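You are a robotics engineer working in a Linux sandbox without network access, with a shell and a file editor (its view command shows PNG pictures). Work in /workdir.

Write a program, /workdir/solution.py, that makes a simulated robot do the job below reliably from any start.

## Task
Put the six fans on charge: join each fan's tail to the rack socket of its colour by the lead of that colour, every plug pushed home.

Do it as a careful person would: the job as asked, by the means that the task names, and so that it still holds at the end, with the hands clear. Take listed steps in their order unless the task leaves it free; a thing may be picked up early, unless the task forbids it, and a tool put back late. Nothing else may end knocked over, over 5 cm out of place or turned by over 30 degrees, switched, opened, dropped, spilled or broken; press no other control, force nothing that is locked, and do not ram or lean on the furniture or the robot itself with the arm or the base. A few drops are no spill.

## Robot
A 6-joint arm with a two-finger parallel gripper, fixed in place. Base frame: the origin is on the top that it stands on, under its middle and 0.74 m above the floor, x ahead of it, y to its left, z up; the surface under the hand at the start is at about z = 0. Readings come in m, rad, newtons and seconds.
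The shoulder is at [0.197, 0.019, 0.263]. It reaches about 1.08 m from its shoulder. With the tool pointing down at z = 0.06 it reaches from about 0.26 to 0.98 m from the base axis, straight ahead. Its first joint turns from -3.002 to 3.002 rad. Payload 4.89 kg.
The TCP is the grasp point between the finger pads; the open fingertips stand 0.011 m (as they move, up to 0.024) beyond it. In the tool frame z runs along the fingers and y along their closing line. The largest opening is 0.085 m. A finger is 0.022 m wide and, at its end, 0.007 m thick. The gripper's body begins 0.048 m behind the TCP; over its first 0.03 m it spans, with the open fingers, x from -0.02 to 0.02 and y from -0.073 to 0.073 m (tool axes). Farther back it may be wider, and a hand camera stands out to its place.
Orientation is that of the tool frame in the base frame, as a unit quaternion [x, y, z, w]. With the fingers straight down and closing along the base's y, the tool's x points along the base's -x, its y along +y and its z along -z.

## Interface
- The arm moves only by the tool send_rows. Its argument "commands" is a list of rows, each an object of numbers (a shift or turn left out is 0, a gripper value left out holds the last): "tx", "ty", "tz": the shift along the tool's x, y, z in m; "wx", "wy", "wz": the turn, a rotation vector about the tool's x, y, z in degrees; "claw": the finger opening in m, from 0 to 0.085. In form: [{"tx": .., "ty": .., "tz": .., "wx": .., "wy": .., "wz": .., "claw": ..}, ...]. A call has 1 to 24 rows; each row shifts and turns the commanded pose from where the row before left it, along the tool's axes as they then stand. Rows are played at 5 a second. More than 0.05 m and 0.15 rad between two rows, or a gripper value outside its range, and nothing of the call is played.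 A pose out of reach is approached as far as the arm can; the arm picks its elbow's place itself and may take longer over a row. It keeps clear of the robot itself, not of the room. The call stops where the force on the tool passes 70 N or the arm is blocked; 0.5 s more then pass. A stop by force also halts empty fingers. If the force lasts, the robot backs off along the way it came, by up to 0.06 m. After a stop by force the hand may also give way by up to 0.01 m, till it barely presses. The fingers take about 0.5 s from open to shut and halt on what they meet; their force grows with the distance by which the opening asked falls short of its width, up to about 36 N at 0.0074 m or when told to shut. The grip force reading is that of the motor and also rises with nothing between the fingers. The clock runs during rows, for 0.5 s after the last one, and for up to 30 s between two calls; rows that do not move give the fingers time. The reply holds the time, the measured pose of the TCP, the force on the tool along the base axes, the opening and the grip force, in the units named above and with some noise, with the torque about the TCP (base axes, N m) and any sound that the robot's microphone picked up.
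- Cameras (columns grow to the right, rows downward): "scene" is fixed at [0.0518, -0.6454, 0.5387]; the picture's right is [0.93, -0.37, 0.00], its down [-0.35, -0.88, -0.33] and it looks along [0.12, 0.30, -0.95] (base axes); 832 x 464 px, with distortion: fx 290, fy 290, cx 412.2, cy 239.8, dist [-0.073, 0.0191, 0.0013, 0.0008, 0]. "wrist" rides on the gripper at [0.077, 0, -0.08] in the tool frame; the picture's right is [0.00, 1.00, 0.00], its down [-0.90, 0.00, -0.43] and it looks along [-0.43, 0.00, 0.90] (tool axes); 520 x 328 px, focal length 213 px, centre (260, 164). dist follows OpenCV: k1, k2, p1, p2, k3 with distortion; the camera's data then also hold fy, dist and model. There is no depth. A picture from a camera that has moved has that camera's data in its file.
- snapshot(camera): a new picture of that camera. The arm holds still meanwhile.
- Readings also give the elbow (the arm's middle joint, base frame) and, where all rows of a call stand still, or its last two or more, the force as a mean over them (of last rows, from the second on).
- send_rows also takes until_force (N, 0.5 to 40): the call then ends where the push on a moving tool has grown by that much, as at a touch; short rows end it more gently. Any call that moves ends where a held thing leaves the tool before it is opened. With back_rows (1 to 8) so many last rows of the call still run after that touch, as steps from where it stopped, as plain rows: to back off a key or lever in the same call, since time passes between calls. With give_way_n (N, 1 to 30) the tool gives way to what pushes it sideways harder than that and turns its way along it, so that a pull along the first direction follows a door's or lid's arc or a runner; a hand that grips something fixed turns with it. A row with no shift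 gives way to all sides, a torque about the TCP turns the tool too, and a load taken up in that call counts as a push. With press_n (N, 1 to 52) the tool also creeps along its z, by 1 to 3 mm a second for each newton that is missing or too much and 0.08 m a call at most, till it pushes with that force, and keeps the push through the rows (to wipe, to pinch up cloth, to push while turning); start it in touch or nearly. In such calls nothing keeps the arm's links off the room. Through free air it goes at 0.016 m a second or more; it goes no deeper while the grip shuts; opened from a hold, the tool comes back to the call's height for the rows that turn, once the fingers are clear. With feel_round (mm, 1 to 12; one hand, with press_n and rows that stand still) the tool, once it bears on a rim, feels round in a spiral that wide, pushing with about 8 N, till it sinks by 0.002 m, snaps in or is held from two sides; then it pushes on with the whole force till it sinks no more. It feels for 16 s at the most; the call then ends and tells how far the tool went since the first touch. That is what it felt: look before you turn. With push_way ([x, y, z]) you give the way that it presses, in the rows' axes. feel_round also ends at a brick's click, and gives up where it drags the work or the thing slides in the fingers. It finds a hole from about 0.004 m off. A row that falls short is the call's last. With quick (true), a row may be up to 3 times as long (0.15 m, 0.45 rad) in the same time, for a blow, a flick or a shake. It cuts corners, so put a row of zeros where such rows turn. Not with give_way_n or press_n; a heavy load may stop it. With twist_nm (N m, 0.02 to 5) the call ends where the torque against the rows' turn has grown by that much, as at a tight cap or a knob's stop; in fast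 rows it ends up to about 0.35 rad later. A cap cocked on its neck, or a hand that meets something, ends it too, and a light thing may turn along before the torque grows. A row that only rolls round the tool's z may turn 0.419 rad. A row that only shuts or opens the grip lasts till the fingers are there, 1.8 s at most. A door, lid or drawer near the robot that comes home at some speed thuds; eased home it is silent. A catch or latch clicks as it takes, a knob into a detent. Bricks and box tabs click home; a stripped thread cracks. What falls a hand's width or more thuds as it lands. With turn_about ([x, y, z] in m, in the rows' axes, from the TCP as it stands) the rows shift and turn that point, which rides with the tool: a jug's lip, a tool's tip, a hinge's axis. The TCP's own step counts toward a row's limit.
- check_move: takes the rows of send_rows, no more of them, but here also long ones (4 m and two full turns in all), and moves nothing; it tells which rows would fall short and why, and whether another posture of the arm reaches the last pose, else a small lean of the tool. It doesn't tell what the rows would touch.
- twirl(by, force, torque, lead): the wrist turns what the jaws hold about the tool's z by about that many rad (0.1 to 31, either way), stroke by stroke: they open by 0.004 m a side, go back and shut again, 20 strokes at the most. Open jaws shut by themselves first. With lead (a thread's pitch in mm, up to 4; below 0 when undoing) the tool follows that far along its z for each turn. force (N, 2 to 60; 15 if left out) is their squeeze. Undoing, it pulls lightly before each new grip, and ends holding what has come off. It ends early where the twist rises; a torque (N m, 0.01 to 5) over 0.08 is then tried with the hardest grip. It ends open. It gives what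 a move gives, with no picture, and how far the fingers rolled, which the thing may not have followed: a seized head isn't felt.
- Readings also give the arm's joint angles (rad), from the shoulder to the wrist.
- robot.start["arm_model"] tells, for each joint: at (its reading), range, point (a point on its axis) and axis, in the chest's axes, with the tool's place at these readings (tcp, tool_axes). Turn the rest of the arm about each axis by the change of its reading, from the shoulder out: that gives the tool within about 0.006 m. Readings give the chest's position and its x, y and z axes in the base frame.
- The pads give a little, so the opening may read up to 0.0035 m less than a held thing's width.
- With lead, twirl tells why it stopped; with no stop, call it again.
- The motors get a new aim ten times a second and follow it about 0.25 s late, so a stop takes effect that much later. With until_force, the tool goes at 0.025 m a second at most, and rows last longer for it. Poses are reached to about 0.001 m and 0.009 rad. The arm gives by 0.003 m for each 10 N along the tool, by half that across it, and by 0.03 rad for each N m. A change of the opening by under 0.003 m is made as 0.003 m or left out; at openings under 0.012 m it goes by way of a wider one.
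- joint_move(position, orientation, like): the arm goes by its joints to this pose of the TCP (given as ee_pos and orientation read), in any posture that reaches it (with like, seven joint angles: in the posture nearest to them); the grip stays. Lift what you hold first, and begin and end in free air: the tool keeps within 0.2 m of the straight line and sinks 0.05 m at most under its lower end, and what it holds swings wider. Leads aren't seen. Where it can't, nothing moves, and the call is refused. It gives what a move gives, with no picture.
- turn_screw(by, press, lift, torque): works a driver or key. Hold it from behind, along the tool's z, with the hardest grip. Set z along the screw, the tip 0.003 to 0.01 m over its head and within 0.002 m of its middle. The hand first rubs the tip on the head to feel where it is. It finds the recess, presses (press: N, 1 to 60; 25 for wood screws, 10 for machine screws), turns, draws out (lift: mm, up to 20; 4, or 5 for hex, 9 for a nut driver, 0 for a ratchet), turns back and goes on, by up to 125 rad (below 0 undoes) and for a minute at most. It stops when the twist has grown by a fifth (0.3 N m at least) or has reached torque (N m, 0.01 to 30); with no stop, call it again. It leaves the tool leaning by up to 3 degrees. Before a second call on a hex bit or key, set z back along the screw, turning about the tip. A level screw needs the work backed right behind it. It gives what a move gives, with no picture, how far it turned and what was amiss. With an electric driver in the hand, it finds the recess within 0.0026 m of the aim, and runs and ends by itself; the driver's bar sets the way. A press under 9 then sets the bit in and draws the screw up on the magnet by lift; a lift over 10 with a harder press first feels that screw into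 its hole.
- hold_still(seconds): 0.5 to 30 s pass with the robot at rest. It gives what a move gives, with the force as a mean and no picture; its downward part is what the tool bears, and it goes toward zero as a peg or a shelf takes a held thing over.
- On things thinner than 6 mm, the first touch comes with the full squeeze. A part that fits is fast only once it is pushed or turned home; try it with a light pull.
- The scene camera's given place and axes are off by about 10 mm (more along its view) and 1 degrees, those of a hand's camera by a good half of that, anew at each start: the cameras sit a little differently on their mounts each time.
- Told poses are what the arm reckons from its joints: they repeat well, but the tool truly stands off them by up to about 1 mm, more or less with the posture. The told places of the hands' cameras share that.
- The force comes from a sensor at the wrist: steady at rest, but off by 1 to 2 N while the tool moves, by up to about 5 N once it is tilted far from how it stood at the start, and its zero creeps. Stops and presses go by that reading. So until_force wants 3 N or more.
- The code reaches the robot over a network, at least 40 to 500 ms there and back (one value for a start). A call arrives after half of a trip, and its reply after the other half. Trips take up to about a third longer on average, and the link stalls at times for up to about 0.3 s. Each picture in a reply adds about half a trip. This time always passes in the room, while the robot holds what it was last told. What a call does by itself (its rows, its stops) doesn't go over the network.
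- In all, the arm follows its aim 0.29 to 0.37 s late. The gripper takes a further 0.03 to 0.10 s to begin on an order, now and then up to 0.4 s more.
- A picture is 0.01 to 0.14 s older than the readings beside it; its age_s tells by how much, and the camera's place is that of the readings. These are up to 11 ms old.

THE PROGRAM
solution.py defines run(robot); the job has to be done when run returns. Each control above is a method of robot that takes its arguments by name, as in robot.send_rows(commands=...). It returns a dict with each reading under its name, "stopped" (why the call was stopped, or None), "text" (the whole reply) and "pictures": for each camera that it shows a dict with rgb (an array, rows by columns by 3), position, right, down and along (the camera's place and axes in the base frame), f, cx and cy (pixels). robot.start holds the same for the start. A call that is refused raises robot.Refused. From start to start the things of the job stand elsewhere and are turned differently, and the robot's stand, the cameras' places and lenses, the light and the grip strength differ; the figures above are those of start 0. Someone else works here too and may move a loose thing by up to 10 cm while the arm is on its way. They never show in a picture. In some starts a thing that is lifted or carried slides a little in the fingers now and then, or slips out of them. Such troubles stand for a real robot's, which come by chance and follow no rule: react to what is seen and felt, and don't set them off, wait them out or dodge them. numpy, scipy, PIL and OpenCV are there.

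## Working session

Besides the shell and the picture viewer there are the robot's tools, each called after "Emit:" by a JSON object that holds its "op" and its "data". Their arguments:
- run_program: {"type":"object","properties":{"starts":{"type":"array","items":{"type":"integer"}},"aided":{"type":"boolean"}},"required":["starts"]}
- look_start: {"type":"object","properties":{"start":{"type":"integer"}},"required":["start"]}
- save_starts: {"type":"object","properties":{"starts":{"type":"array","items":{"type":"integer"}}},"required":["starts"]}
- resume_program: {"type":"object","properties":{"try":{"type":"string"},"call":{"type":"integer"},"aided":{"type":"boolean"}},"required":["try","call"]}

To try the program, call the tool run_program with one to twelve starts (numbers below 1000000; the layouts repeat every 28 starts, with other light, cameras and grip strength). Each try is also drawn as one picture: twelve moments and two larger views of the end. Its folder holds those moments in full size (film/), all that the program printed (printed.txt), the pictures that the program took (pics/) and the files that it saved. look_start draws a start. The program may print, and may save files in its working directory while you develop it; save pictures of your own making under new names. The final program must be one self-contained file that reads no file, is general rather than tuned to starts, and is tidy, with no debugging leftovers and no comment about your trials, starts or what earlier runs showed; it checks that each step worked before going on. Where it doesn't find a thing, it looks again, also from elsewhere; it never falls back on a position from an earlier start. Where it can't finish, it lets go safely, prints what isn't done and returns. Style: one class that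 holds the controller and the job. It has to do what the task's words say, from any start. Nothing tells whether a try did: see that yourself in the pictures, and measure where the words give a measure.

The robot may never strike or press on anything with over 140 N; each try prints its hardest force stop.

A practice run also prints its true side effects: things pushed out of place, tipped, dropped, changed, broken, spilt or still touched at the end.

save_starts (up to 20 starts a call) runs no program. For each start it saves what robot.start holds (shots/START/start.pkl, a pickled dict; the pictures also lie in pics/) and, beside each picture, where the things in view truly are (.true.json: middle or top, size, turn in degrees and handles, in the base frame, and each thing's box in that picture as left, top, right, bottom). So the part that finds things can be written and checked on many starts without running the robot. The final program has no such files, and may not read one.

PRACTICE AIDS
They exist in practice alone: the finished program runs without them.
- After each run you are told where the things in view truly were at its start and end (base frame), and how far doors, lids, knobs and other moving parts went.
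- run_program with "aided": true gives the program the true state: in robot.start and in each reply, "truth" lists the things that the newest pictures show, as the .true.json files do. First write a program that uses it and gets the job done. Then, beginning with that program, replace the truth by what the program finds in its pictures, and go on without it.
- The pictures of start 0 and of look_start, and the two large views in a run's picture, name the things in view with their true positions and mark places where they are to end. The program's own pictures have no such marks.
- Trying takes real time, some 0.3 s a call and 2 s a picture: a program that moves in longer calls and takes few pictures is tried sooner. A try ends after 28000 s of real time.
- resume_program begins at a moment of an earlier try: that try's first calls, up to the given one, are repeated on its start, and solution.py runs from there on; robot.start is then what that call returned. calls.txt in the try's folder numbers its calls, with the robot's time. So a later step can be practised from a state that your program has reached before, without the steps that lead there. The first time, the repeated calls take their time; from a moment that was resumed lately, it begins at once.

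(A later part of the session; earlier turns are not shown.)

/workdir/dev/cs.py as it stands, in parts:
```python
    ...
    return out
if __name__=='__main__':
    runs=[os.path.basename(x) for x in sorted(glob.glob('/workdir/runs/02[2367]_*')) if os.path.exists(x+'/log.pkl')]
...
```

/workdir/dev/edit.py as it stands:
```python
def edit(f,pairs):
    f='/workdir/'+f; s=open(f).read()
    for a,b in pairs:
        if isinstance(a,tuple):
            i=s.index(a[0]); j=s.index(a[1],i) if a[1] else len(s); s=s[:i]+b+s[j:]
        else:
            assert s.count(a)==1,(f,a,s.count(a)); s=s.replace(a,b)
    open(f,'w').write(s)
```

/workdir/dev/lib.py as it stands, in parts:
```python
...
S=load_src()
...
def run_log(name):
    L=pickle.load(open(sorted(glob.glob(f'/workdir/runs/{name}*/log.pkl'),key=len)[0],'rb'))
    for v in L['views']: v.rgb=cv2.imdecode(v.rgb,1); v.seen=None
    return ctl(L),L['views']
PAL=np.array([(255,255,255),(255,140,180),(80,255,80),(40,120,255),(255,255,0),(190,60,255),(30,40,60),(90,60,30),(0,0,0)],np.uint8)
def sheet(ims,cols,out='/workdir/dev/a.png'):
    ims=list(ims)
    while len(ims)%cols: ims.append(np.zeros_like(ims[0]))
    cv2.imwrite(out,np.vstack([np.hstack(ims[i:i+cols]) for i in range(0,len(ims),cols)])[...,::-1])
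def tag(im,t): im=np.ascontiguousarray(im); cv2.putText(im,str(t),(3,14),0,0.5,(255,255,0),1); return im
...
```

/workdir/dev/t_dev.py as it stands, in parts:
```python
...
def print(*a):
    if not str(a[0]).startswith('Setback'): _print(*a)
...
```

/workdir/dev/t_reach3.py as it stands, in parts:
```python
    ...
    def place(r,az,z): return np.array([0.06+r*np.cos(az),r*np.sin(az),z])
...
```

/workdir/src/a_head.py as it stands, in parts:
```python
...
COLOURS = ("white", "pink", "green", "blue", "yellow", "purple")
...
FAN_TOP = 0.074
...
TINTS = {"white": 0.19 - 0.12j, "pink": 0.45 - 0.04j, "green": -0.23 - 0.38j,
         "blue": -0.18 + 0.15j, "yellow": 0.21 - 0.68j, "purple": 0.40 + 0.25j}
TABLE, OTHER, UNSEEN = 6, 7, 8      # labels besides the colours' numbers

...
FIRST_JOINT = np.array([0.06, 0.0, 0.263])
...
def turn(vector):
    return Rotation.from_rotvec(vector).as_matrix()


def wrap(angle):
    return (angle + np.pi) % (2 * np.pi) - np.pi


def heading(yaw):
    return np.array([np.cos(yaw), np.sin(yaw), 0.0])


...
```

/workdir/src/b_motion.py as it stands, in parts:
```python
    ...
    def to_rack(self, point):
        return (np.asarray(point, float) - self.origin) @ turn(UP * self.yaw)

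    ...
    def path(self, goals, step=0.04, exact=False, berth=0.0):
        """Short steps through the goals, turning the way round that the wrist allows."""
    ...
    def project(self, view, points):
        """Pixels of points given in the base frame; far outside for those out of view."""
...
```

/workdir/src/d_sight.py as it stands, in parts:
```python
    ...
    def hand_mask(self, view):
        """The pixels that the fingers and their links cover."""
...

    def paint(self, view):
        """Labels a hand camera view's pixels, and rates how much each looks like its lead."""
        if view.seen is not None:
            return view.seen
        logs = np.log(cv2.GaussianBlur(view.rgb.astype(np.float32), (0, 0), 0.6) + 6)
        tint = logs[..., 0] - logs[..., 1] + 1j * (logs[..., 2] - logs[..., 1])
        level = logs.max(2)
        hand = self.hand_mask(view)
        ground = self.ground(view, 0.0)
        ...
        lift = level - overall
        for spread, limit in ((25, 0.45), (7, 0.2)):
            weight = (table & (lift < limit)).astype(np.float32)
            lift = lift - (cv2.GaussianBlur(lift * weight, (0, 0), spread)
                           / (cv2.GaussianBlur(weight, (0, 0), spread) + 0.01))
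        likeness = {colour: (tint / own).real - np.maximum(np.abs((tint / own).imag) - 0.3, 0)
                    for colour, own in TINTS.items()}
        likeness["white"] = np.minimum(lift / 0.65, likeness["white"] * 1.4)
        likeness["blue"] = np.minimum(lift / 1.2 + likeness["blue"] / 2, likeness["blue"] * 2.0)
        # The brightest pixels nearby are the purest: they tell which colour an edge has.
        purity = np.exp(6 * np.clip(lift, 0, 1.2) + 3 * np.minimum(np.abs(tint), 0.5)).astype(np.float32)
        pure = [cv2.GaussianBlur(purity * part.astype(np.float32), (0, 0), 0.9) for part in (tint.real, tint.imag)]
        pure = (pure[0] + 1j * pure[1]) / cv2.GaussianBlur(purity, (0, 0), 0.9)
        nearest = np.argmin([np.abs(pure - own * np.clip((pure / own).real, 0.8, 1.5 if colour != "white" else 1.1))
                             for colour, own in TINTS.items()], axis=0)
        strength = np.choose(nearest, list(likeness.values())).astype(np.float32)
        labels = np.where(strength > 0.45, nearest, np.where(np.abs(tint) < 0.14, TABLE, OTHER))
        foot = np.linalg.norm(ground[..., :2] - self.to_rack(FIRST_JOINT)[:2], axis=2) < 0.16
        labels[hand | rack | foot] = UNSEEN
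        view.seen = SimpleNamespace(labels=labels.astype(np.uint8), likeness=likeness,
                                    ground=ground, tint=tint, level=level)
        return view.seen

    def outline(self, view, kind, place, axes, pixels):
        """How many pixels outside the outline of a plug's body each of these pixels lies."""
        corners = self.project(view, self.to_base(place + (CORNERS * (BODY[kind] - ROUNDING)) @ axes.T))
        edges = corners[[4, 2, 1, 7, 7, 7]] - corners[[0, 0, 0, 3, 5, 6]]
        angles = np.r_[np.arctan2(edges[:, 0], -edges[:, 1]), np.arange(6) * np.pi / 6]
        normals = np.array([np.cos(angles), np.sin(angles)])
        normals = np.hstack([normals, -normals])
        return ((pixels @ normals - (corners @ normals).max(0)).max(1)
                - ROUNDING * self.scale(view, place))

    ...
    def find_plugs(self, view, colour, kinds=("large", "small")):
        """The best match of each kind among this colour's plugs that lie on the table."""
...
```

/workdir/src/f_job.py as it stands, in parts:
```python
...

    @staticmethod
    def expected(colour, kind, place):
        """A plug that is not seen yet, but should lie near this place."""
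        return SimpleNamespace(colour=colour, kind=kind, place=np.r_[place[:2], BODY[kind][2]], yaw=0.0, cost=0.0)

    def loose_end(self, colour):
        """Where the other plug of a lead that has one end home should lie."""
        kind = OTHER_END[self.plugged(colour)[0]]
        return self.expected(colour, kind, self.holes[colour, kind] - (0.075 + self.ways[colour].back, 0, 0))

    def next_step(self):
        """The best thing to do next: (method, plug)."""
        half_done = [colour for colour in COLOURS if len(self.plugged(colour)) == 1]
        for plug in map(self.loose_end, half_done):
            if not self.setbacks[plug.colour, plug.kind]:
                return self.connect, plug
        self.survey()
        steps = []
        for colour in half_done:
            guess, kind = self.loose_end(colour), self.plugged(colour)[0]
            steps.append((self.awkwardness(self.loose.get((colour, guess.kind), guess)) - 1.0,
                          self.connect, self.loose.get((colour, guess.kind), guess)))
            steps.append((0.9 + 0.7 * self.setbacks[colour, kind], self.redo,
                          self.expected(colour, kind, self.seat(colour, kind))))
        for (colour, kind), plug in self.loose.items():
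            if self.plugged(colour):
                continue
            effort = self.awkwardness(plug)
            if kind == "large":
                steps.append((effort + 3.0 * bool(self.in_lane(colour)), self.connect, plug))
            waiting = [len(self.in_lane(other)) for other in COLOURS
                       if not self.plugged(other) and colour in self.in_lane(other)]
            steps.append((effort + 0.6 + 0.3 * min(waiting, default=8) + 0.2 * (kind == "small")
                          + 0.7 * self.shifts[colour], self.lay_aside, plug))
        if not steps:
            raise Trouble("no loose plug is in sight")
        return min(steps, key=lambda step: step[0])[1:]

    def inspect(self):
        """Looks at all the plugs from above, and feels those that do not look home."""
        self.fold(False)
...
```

View /workdir/dev/a.png

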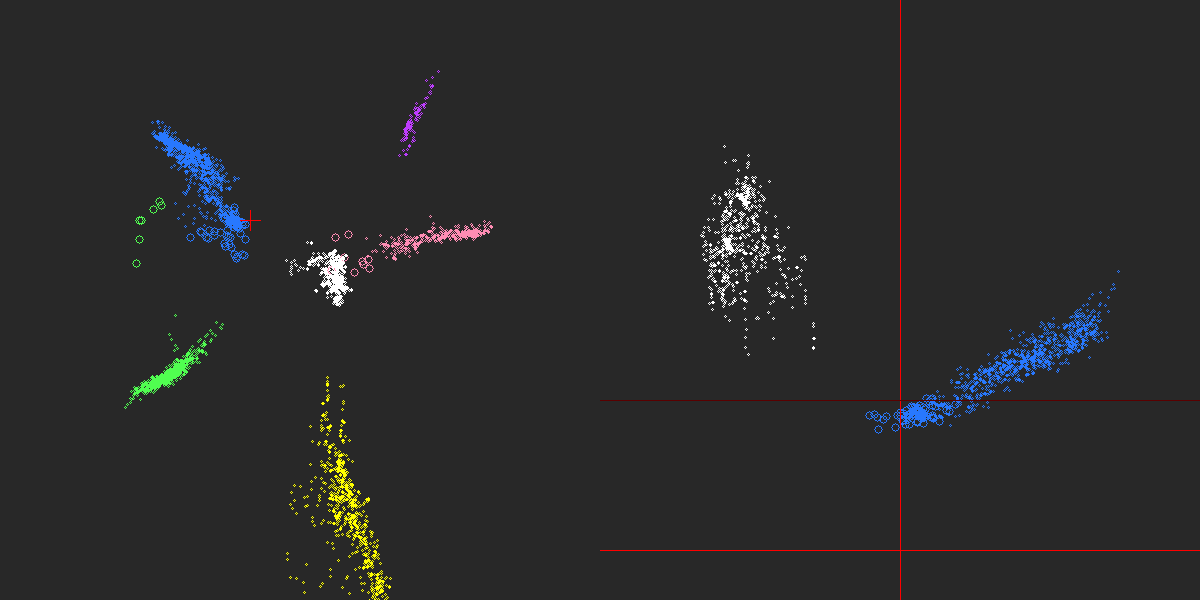

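```bash
cd /workdir/dev && python3 - <<'E'
import pickle,numpy as np,cv2
from lib import *
R=pickle.load(open('/tmp/C.pkl','rb'))
for q in R:
    if q[2]=='pink' and q[7]!=1: print(q[0],q[1],q[3],np.round(q[4],2),q[5].round(2),q[6],np.round(q[8],2))
ims=[]
for r,i in (('026_start234',11),('027_start528',14),('026_start58',28),('023_start20',51)):
    d,V=run_log(r); v=V[i]; s=d.paint(v); ims+=[tag(v.rgb,r),PAL[s.labels]]
    print(r,[(q[3],np.round(q[4],2),q[6].tolist()) for q in R if q[0]==r and q[1]==i and q[2]=='white'])
sheet([cv2.resize(x,None,fx=.75,fy=.75,interpolation=cv2.INTER_AREA) for x in ims],4)
E
```

```text
023_start20 51 small (0.28-0.1j) [0.79 0.53 0.43] [255 240 255] (-0.22+0.16j)
023_start20 63 small (0.3-0.1j) [0.76 0.52 0.45] [255 238 255] (-0.23+0.17j)
023_start20 71 small (0.26-0.13j) [0.73 0.51 0.4 ] [254 246 255] (-0.23+0.17j)
023_start20 75 small (0.28-0.11j) [0.77 0.52 0.43] [255 240 255] (-0.23+0.17j)
026_start234 11 small (0.24-0.09j) [0.76 0.53 0.42] [255 243 255] (-0.19+0.14j)
026_start234 11 large (0.2-0.13j) [0.7  0.52 0.39] [255 251 255] (-0.19+0.14j)
026_start58 28 small (0.3-0.12j) [0.78 0.51 0.4 ] [255 241 254] (-0.24+0.18j)
027_start528 14 small (0.25-0.04j) [0.78 0.55 0.52] [255 218 233] (-0.09+0.1j)
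027_start528 14 large (0.21-0.04j) [0.72 0.54 0.51] [254 224 238] (-0.09+0.1j)
026_start234 [('small', np.complex64(0.19-0.14j), [255, 255, 255]), ('large', np.complex64(0.19-0.14j), [254, 255, 254])]
027_start528 [('small', np.complex64(0.09-0.1j), [255, 255, 255]), ('large', np.complex64(0.09-0.1j), [255, 255, 255])]
026_start58 []
023_start20 [('large', np.complex64(0.22-0.16j), [254, 254, 255])]
```

View /workdir/dev/a.png

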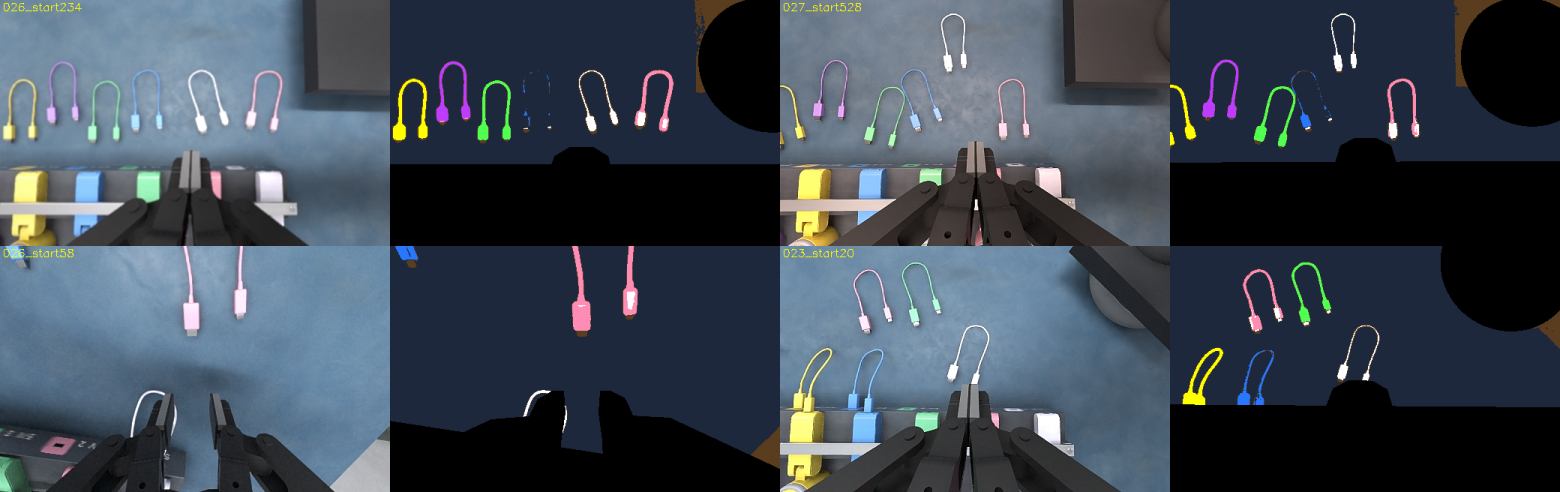

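```bash
cd /workdir/dev && cat > bench.py <<'E'
# find_plugs against truth on logged views; bench.py TAG [runs...]
import os; os.environ['OMP_NUM_THREADS']=os.environ['OPENBLAS_NUM_THREADS']='1'
from lib import *
from multiprocessing import Pool
cv2.setNumThreads(1)
def one(r):
    d,V=run_log(r); out=[]; n=0
    for i,v in enumerate(V):
        if i<10 or not v.on_hand or v.held or not v.truth or v.gap>0.06: continue
        s=d.paint(v); d.home=v.home; hand=s.labels==8; close=v.gap>0.01
        T={}
        for x in v.truth:
            if x['name'].endswith('plug'): k,c,_=x['name'].split(); T[c,k]=x
        for c in S.COLOURS:
            kinds=[k for k in S.BODY if (c,k) not in v.home]; want={}
            for k in kinds:
                if (c,k) not in T: continue
                p=np.array(T[c,k]['centre']); u=d.project(v,p); a,b=int(round(u[1])),int(round(u[0])); m=28 if close else 14
                if p[2]<0.012 and m<a<328-m and m<b<520-m and not hand[a-m:a+m,b-m:b+m].any(): want[k]=T[c,k]
            if not kinds or not (want or (c in('white','blue','pink') and (s.labels==S.COLOURS.index(c)).sum()>30)): continue
            F=d.find_plugs(v,c,kinds)
            for k in kinds:
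                f=F.get(k); e=None; other=None
                if f is not None:
                    near=min(T,key=lambda q:np.linalg.norm(d.to_rack(T[q]['centre'])[:2]-f.place[:2]))
                    if near!=(c,k) and np.linalg.norm(d.to_rack(T[near]['centre'])[:2]-f.place[:2])<0.012: other=near
                if f is not None and (c,k) in T:
                    x=T[c,k]; y=np.radians(x['yaw']+90)-d.yaw; o=(f.place-d.to_rack(x['centre']))@S.turn(S.UP*y)
                    e=(o[0]*1e3,o[1]*1e3,np.degrees(S.wrap(f.yaw-y)))
                if k in want or f is not None: out.append((r,i,close,c,k,k in want,f and f.cost,e,other))
        v.seen=None
    return out
def report(R):
    for close in (True,False):
        print('close' if close else 'survey')
        for c in S.COLOURS:
            x=[q for q in R if q[2]==close and q[3]==c]; w=[q for q in x if q[5]]
            good=[q for q in w if q[7] and np.hypot(*q[7][:2])<8 and abs(q[7][2])<25]
            E=np.abs([q[7] for q in good]) if good else np.zeros((1,3))
            bad=[q for q in w if q not in good]
            print(f' {c:6} n {len(w):3} missed {sum(q[6] is None for q in w):2} wrong {sum(q[6] is not None for q in bad):2} othercolour {sum(bool(q[8]) and q[8][0]!=c for q in x):2} phantom {sum(not q[5] and not q[8] and (q[7] is None or np.hypot(*q[7][:2])>15) for q in x):2} med',np.median(E,0).round(1),'p98',np.percentile(E,98,0).round(1),'cost p50/98',np.percentile([q[6] for q in good] or [0],[50,98]).round(2),[f'{q[0][9:]}:{q[1]}' for q in bad][:5])
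if __name__=='__main__':
    runs=sys.argv[2:] or ['026_start234','027_start528','026_start58','023_start20','026_start147','027_start266','023_start3','027_start469','026_start29','027_start382','022_start12','027_start411']
    R=sum(Pool(2).map(one,runs,1),[]); pickle.dump(R,open(f'/tmp/B_{sys.argv[1]}.pkl','wb')); report(R)
E
time python3 bench.py old
```

```text
close
 white  n  69 missed  0 wrong  0 othercolour  0 phantom  0 med [0.6 0.4 0.4] p98 [1.8 1.7 2. ] cost p50/98 [0.11 0.2 ] []
 pink   n  82 missed  0 wrong  0 othercolour  0 phantom  0 med [0.7 0.7 0.5] p98 [1.9 1.6 2.4] cost p50/98 [0.12 0.2 ] []
 green  n  91 missed  0 wrong  0 othercolour  0 phantom  4 med [0.6 0.5 0.4] p98 [2. 2. 2.] cost p50/98 [0.09 0.13] []
 blue   n 104 missed  1 wrong  0 othercolour  0 phantom 11 med [0.7 0.5 0.5] p98 [2.  1.6 2.9] cost p50/98 [0.08 0.11] ['58:56']
 yellow n  75 missed  0 wrong  0 othercolour  0 phantom  1 med [0.7 0.5 0.4] p98 [2.  2.  2.2] cost p50/98 [0.09 0.13] []
 purple n  17 missed  0 wrong  0 othercolour  0 phantom  1 med [1.  0.3 0.5] p98 [1.7 1.9 1.5] cost p50/98 [0.09 0.11] []
survey
 white  n 153 missed  0 wrong  6 othercolour  2 phantom  5 med [0.8 0.9 1.3] p98 [2.3 3.3 5.2] cost p50/98 [0.23 0.35] ['528:10', '528:10', '528:14', '58:15', '58:15']
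 pink   n 126 missed  0 wrong 17 othercolour  0 phantom 22 med [0.8 0.7 1. ] p98 [2.5 2.8 5.7] cost p50/98 [0.19 0.27] ['234:11', '234:11', '528:14', '528:14', '20:51']
 green  n 332 missed  0 wrong  6 othercolour  0 phantom  0 med [0.7 0.6 0.8] p98 [2.5 2.1 3.1] cost p50/98 [0.18 0.23] ['3:10', '3:15', '3:23', '3:31', '3:34']
 blue   n 267 missed 19 wrong  6 othercolour  0 phantom 10 med [0.7 0.7 0.8] p98 [3.  2.4 4. ] cost p50/98 [0.17 0.34] ['234:10', '234:10', '234:11', '234:11', '234:15']
 yellow n 206 missed  0 wrong  0 othercolour  0 phantom 15 med [0.7 0.5 0.8] p98 [2.4 2.2 4.6] cost p50/98 [0.18 0.22] []
 purple n  27 missed  0 wrong  0 othercolour  0 phantom  6 med [1.7 0.3 1.6] p98 [2.1 0.9 4.6] cost p50/98 [0.16 0.2 ] []
real	5m36.723s
user	10m20.155s
sys	0m0.874s
```

```bash
cd /workdir && cp src/d_sight.py /tmp/d_sight_old.py && python3 - <<'E'
import sys; sys.path.insert(0,'dev')
from edit import edit
edit('src/d_sight.py',[(('''        likeness["blue"] =''',"        strength = np.choose"),
'''        likeness["blue"] = np.minimum(lift / 0.55 + likeness["blue"] * 0.36, likeness["blue"] * 2.5 + 1.5)
        # The brightest pixels nearby that are not overexposed tell best which colour a pixel has.
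        burnt = logs.max(2) > np.log(255)
        purity = np.exp(6 * np.clip(lift, 0, 1.2) + 3 * np.minimum(np.abs(tint), 0.5)) * np.where(burnt, 1e-4, 1)
        sums = np.dstack([tint.real, tint.imag, np.ones(tint.shape)]) * purity[..., None]
        sums = cv2.GaussianBlur(sums, (0, 0), 1.0) + burnt[..., None] * cv2.GaussianBlur(sums, (0, 0), 3.0)
        pure = (sums[..., 0] + 1j * sums[..., 1]) / sums[..., 2]
        nearest = np.argmin([np.abs(pure - own * np.clip((pure / own).real, *DEPTHS.get(colour, (0.7, 1.5))))
                             for colour, own in TINTS.items()], axis=0)
        likeness["pink"] = np.maximum(likeness["pink"], 0.7 * burnt)
''')])
edit('src/a_head.py',[("TABLE, OTHER, UNSEEN",'DEPTHS = {"white": (0.6, 1.1), "blue": (0.0, 1.5)}    # the range of a tint\'s strength, where it is unusual\nTABLE, OTHER, UNSEEN')])
E
cat > dev/lab.py <<'E'
from lib import *
ims=[]
for a in sys.argv[1:]:
    r,i=a.split(':'); d,V=run_log('02[2-9]_start'+r+'/' if 0 else sorted(x.split('/')[-1] for x in glob.glob('/workdir/runs/*_start'+r) if glob.glob(x+'/log.pkl'))[-1]); v=V[int(i)]; s=d.paint(v); ims+=[tag(v.rgb[:200],a),PAL[s.labels][:200]]
sheet([np.vstack(ims[i:i+2]) for i in range(0,len(ims),2)],3)
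E
cd dev; python3 lab.py 234:11 528:14 58:56 20:51 147:10 3:10 528:10 58:15 266:10
```

```text
(no output)
```

View /workdir/dev/a.png

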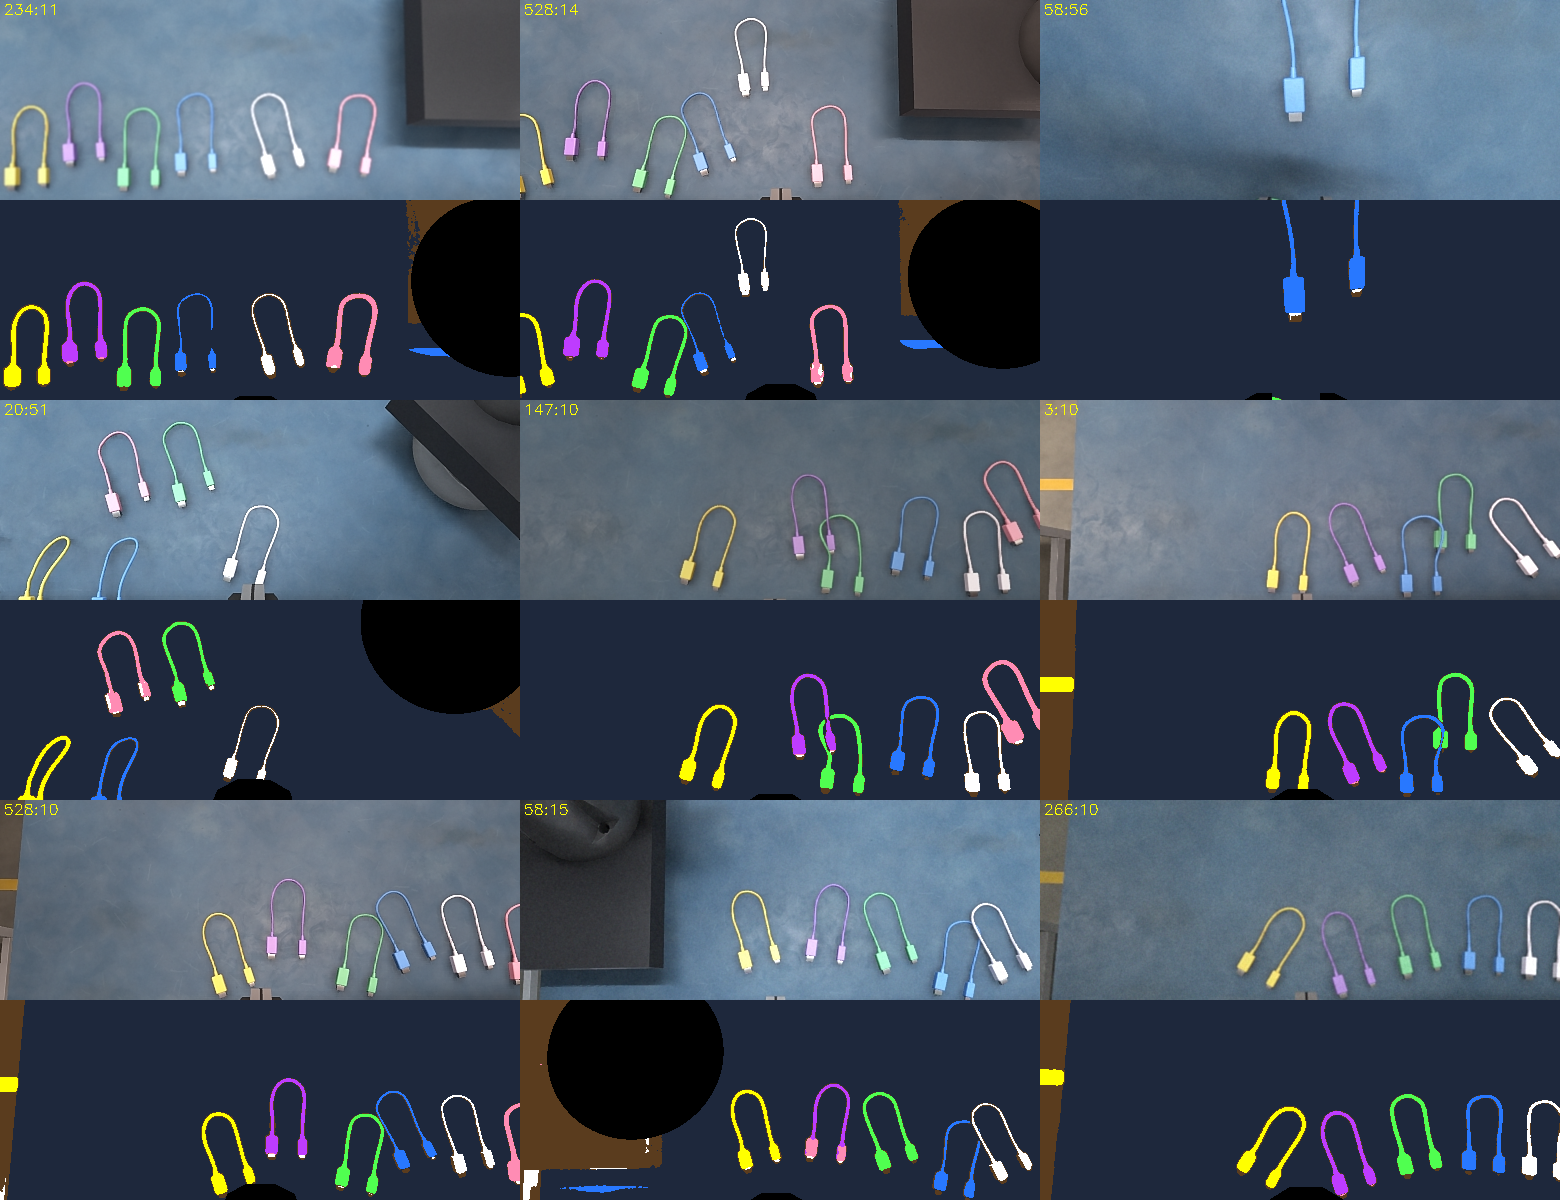

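```bash
cd /workdir && cp /tmp/d_sight_old.py src/d_sight.py && python3 - <<'E'
import sys; sys.path.insert(0,'dev')
from edit import edit
edit('src/d_sight.py',[(("    def paint(self, view):","    def outline("),
'''    @staticmethod
    def nearest_colours(tint, lift):
        """For each pixel, the number of the colour that the brightest pixels round it are most like."""
        purity = np.exp(6 * np.clip(lift, 0, 1.2) + 3 * np.minimum(np.abs(tint), 0.5))
        sums = cv2.GaussianBlur(np.dstack([tint.real * purity, tint.imag * purity, purity]), (0, 0), 0.9)
        pure = (sums[..., 0] + 1j * sums[..., 1]) / sums[..., 2]
        return np.argmin([np.abs(pure - own * np.clip((pure / own).real, *DEPTHS.get(colour, (0.7, 1.5))))
                          for colour, own in TINTS.items()], axis=0)

    @staticmethod
    def mend_glare(labels, burnt):
        """Overexposed purple looks pink, and pink white: gives such patches their border's colour."""
        for pale, deep in (("pink", "purple"), ("white", "pink")):
            pale, deep = COLOURS.index(pale), COLOURS.index(deep)
            count, parts = cv2.connectedComponents(((labels == pale) & grown(burnt, 2)).astype(np.uint8))
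            for part in np.unique(parts[grown(labels == deep, 1)])[1:]:
                patch = parts == part
                border = labels[grown(patch, 2) & ~patch]
                if (border == deep).sum() > max(0.2 * len(border), 2 * (border == pale).sum()):
                    labels[patch] = deep

    def paint(self, view):
        """Labels a hand camera view's pixels, and rates how much each looks like its lead."""
        if view.seen is not None:
            return view.seen
        logs = np.log(cv2.GaussianBlur(view.rgb.astype(np.float32), (0, 0), 0.6) + 6)
        tint = logs[..., 0] - logs[..., 1] + 1j * (logs[..., 2] - logs[..., 1])
        level = logs.max(2)
        burnt = level > np.log(255)
        hand = self.hand_mask(view)
        ground = self.ground(view, 0.0)
        rack = np.maximum(ground[..., 0], self.ground(view, FAN_TOP)[..., 0]) > -0.002
        foot = np.linalg.norm(ground[..., :2] - self.to_rack(FIRST_JOINT)[:2], axis=2) < 0.16
        table = (np.abs(tint - self.table_tint) < 0.11) & ~hand & ~rack
        if table.sum() > 20000:
            self.table_tint = np.median(tint[table].real) + 1j * np.median(tint[table].imag)
        tint = tint - self.table_tint
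        # lift and ridge: how much brighter a pixel is than the table round it, and on its lit side.
        lift = level - np.median(level[table] if table.any() else level)
        for spread, limit in ((25, 0.45), (7, 0.2)):
            weight = (table & (lift < limit)).astype(np.float32)
            lift = lift - (cv2.GaussianBlur(lift * weight, (0, 0), spread)
                           / (cv2.GaussianBlur(weight, (0, 0), spread) + 0.01))
        ridge = level - cv2.morphologyEx(cv2.GaussianBlur(level, (0, 0), 2.0), cv2.MORPH_OPEN, np.ones((41, 41)))
        likeness = {colour: (tint / own).real - np.maximum(np.abs((tint / own).imag) - 0.3, 0)
                    for colour, own in TINTS.items()}
        likeness["white"] = np.minimum(lift / 0.65, likeness["white"] * 1.4)
        likeness["blue"] = np.minimum(np.minimum(lift, ridge) / 0.55 + likeness["blue"] * 0.36,
                                      likeness["blue"] * 2.5 + 1.5)
        for colour in ("pink", "purple"):
            likeness[colour] = np.maximum(likeness[colour], np.where(burnt, 0.7, -np.inf))
        nearest = self.nearest_colours(tint, lift)
        strength = np.choose(nearest, list(likeness.values()))
        labels = np.where(strength > 0.45, nearest, np.where(np.abs(tint) < 0.14, TABLE, OTHER)).astype(np.uint8)
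        labels[hand | rack | foot] = UNSEEN
        self.mend_glare(labels, burnt)
        view.seen = SimpleNamespace(labels=labels, likeness=likeness, ground=ground, tint=tint, level=level)
        return view.seen

''')])
edit('src/a_head.py',[("def heading(yaw):",'''def grown(mask, pixels):
    return cv2.dilate(mask.astype(np.uint8), np.ones((2 * pixels + 1, 2 * pixels + 1))) > 0


def heading(yaw):''')])
E
cd dev; python3 lab.py 234:11 528:14 58:56 20:51 58:28 3:10 528:10 58:15 234:15
```

```text
(no output)
```

View /workdir/dev/a.png

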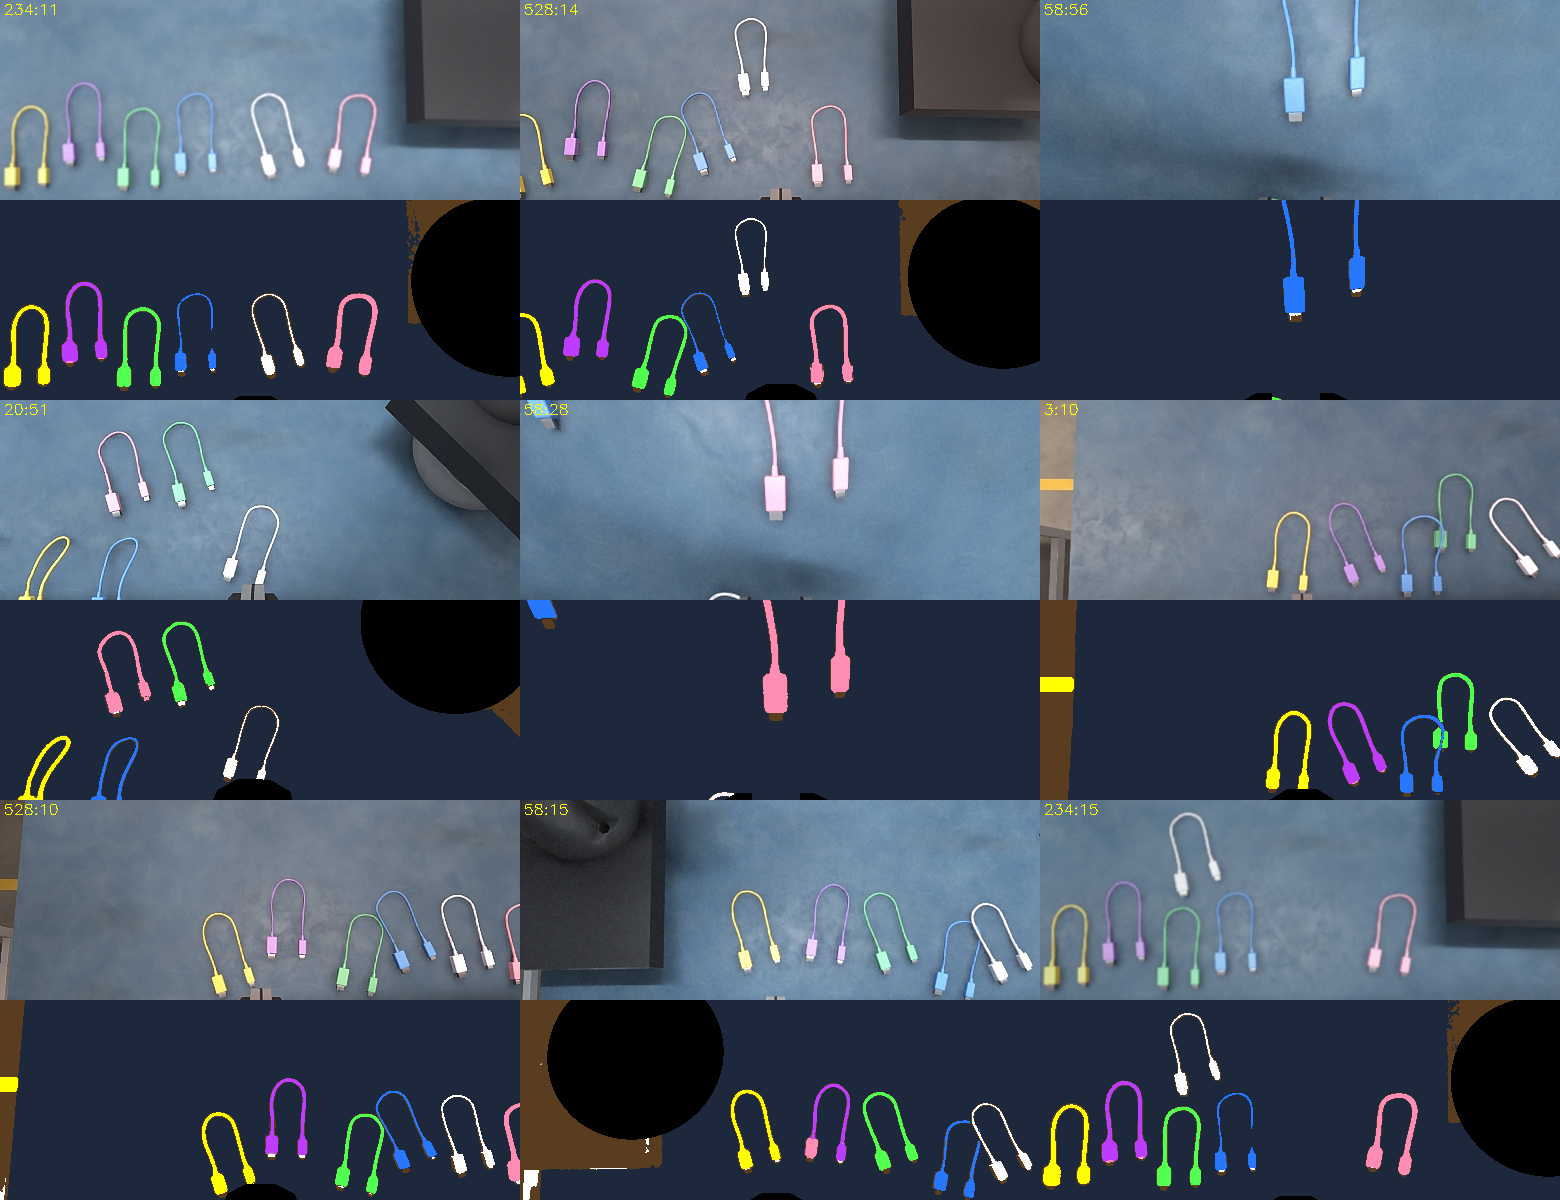

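```bash
cd /workdir && python3 - <<'E'
import sys; sys.path.insert(0,'dev')
from edit import edit
edit('src/d_sight.py',[(('''        """Overexposed purple looks''',"    def paint("),
'''        """Overexposed pink looks white: gives such patches back to the pink that borders them."""
        white, pink = COLOURS.index("white"), COLOURS.index("pink")
        parts = cv2.connectedComponents(((labels == white) & grown(burnt, 2)).astype(np.uint8))[1]
        for part in np.setdiff1d(parts[grown(labels == pink, 1)], 0):
            patch = parts == part
            border = labels[grown(patch, 2) & ~patch]
            if (border == pink).sum() > max(0.2 * len(border), 2 * (border == white).sum()):
                labels[patch] = pink

'''),
('''        tint = logs[..., 0] - logs[..., 1] + 1j * (logs[..., 2] - logs[..., 1])
        level = logs.max(2)
        burnt = level > np.log(255)
''','''        level = logs.max(2)
        burnt = level > BURNT
        # An overexposed red or blue is truly higher, the more so the lower the green is.
        logs += (logs > BURNT) * np.clip(BURNT - 0.02 - logs[..., 1:2], 0.0, 0.15)
        tint = logs[..., 0] - logs[..., 1] + 1j * (logs[..., 2] - logs[..., 1])
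'''),
('''        for colour in ("pink", "purple"):
            likeness[colour] = np.maximum(likeness[colour], np.where(burnt, 0.7, -np.inf))
''','''        likeness["pink"][burnt] = np.maximum(likeness["pink"][burnt], 0.7)
''')])
edit('src/a_head.py',[("TABLE, OTHER, UNSEEN","BURNT = np.log(255.0)               # the level from which a channel is overexposed\nTABLE, OTHER, UNSEEN")])
E
cd dev; time python3 bench.py new
```

```text
close
 white  n  69 missed  0 wrong  0 othercolour  0 phantom  0 med [0.6 0.4 0.4] p98 [1.8 1.7 2. ] cost p50/98 [0.11 0.2 ] []
 pink   n  82 missed  0 wrong  0 othercolour  0 phantom  0 med [0.7 0.7 0.4] p98 [1.9 1.6 2.3] cost p50/98 [0.11 0.19] []
 green  n  91 missed  0 wrong  0 othercolour  0 phantom  4 med [0.6 0.5 0.4] p98 [2. 2. 2.] cost p50/98 [0.09 0.13] []
 blue   n 104 missed  0 wrong  0 othercolour  0 phantom 11 med [0.7 0.6 0.5] p98 [2.  1.9 3.3] cost p50/98 [0.08 0.24] []
 yellow n  75 missed  0 wrong  0 othercolour  0 phantom  1 med [0.7 0.5 0.4] p98 [2.  2.  2.2] cost p50/98 [0.09 0.13] []
 purple n  17 missed  0 wrong  0 othercolour  0 phantom  1 med [1.  0.3 0.6] p98 [1.7 1.9 1.5] cost p50/98 [0.09 0.11] []
survey
 white  n 153 missed  0 wrong  6 othercolour  0 phantom  5 med [0.8 0.9 1.3] p98 [2.3 3.3 5.2] cost p50/98 [0.23 0.35] ['528:10', '528:10', '528:14', '58:15', '58:15']
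 pink   n 126 missed  0 wrong  8 othercolour  0 phantom  9 med [1.1 0.6 1. ] p98 [2.6 2.8 6. ] cost p50/98 [0.18 0.24] ['20:14', '20:14', '20:71', '147:10', '147:15']
 green  n 332 missed  0 wrong  6 othercolour  0 phantom  0 med [0.7 0.6 0.8] p98 [2.5 2.1 3.1] cost p50/98 [0.18 0.22] ['3:10', '3:15', '3:23', '3:31', '3:34']
 blue   n 267 missed  0 wrong 11 othercolour  0 phantom 10 med [0.8 0.8 0.8] p98 [3.4 2.9 5.5] cost p50/98 [0.16 0.23] ['147:11', '147:11', '3:30', '3:30', '469:30']
 yellow n 206 missed  0 wrong  0 othercolour  0 phantom 15 med [0.7 0.5 0.8] p98 [2.5 2.2 4.6] cost p50/98 [0.18 0.22] []
 purple n  27 missed  0 wrong  0 othercolour  0 phantom  6 med [1.7 0.3 1.6] p98 [2.1 0.9 4.6] cost p50/98 [0.16 0.2 ] []
real	4m46.860s
user	8m53.789s
sys	0m0.799s
```

```bash
cd /workdir/dev; python3 - <<'E'
import pickle,numpy as np
R=pickle.load(open('/tmp/B_new.pkl','rb'))
for q in R:
    if q[5] and not(q[7] and np.hypot(*q[7][:2])<8 and abs(q[7][2])<25): print(q[0][9:],q[1],q[3],q[4],round(q[6],2),np.round(q[7]).astype(int),q[8],end=' | ')
print('\nphantoms')
for q in R:
    if not q[5] and not q[8] and (q[7] is None or np.hypot(*q[7][:2])>15): print(q[0][9:],q[1],q[3][:3],q[4][0],round(q[6],2),None if q[7] is None else np.round(q[7][:2]).astype(int),end=' | ')
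E
```

```text
528 10 white large 0.41 [ 2 55  1] ('white', 'small') | 528 10 white small 0.33 [ -1 -51   0] ('white', 'large') | 528 14 white small 0.42 [   0    0 -180] None | 58 15 white large 0.38 [ 3 53 -3] ('white', 'small') | 58 15 white small 0.27 [ -5 -50   0] ('white', 'large') | 20 14 pink large 0.26 [-10  58   1] ('pink', 'small') | 20 14 pink small 0.32 [  9 -59  -6] ('pink', 'large') | 20 71 pink small 0.55 [-20  -2  -3] None | 147 10 pink large 0.62 [-88  50 164] None | 147 11 blue large 0.29 [ 2 53 -1] ('blue', 'small') | 147 11 blue small 0.2 [ -1 -55   0] ('blue', 'large') | 147 15 pink large 0.65 [-88  50 166] None | 266 15 pink large 0.5 [ -73  -16 -172] None | 266 26 pink large 0.41 [ -75  -11 -180] None | 266 30 pink large 0.62 [ -78  -12 -154] None | 3 10 green large 0.81 [ -89   49 -169] None | 3 15 green large 0.71 [ -87   49 -171] None | 3 23 green large 0.68 [ -87   49 -172] None | 3 30 blue large 0.25 [ 1 52  0] ('blue', 'small') | 3 30 blue small 0.17 [ -1 -54  -1] ('blue', 'large') | 3 31 green large 0.63 [ -80   50 -180] None | 3 34 green large 0.83 [-93  -1 169] None | 3 42 green large 0.74 [ -89   49 -171] None | 469 30 blue large 0.23 [ 2 55 -1] ('blue', 'small') | 382 14 blue large 0.27 [ 9 48  1] ('blue', 'small') | 382 14 blue small 0.16 [ -9 -49  -1] ('blue', 'large') | 382 22 white small 0.33 [ -1  -1 179] None | 382 22 blue large 0.25 [ 9 48  0] ('blue', 'small') | 382 22 blue small 0.15 [ -9 -49  -1] ('blue', 'large') | 382 30 blue large 0.26 [10 48  1] ('blue', 'small') | 382 30 blue small 0.16 [ -9 -49  -1] ('blue', 'large') | 
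phantoms
234 10 whi s 0.66 [-83  -3] | 234 24 blu l 0.74 [-81  51] | 528 10 pin s 0.56 [-72 -57] | 528 11 yel l 0.76 [-81  58] | 528 14 yel l 0.7 [-77  63] | 528 15 pin s 0.54 [-75 -58] | 528 18 pin s 0.58 [-82 -58] | 528 19 yel l 0.66 [-82  58] | 528 26 yel l 0.86 [-80  58] | 528 34 yel l 0.69 [-70  58] | 528 43 yel l 0.69 [-68  58] | 528 50 yel l 0.68 [-80  58] | 58 12 blu l 1.73 [-20  52] | 58 31 gre l 1.14 [-20  57] | 20 69 gre s 0.81 [-32 -52] | 147 19 pin l 0.8 [-132  -20] | 147 19 pin s 0.47 [-80 -68] | 147 19 yel s 0.46 [-87   3] | 147 23 blu l 1.59 [-19  53] | 147 27 yel s 0.53 [-95 -50] | 147 28 blu l 0.97 [-17  51] | 147 38 yel s 0.54 [-96 -50] | 147 41 yel s 0.43 [-88   3] | 266 19 blu l 1.5 [-14  53] | 266 30 blu l 0.66 [-59  -5] | 266 30 blu s 0.46 [-66 -59] | 266 34 gre l 1.18 [-20  56] | 266 38 blu l 0.44 [-63  -7] | 266 38 blu s 0.68 [-87 -59] | 266 46 blu l 0.8 [-85 -13] | 266 46 blu s 0.56 [-53 -56] | 266 49 blu l 0.53 [-64  -7] | 266 49 blu s 0.64 [-77 -64] | 266 57 blu l 0.49 [-62  -7] | 266 57 blu s 0.57 [-106  -46] | 3 15 whi l 1.19 [-105  -10] | 3 15 whi s 0.83 [-54 -58] | 3 23 whi l 1.25 [-107   -5] | 3 23 whi s 0.82 [-83 -63] | 3 24 blu l 1.68 [-15  52] | 3 39 blu s 0.66 [-44 -50] | 469 10 pin l 0.85 None | 469 10 pin s 0.32 None | 469 15 pin l 0.33 None | 469 15 pin s 0.53 None | 469 23 pur l 0.15 None | 469 24 blu l 1.12 [-13  53] | 469 27 blu l 1.58 None | 469 36 pur l 1.26 None | 382 19 gre l 1.1 [-44  54] | 382 44 yel l 0.74 [-63  57] | 12 30 yel l 0.58 [-65  60] | 12 34 yel l 1.01 [-17  56] | 12 43 yel l 0.73 [-47  58] | 12 50 yel l 0.59 [-66  59] | 411 22 pur l 0.17 None | 411 24 blu s 0.59 [-78 -53] | 411 27 blu l 1.31 [-14  54] | 411 30 pur l 0.15 None | 411 34 pur l 0.16 None | 411 42 pur l 0.14 None | 411 47 pur l 0.15 None | 
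```

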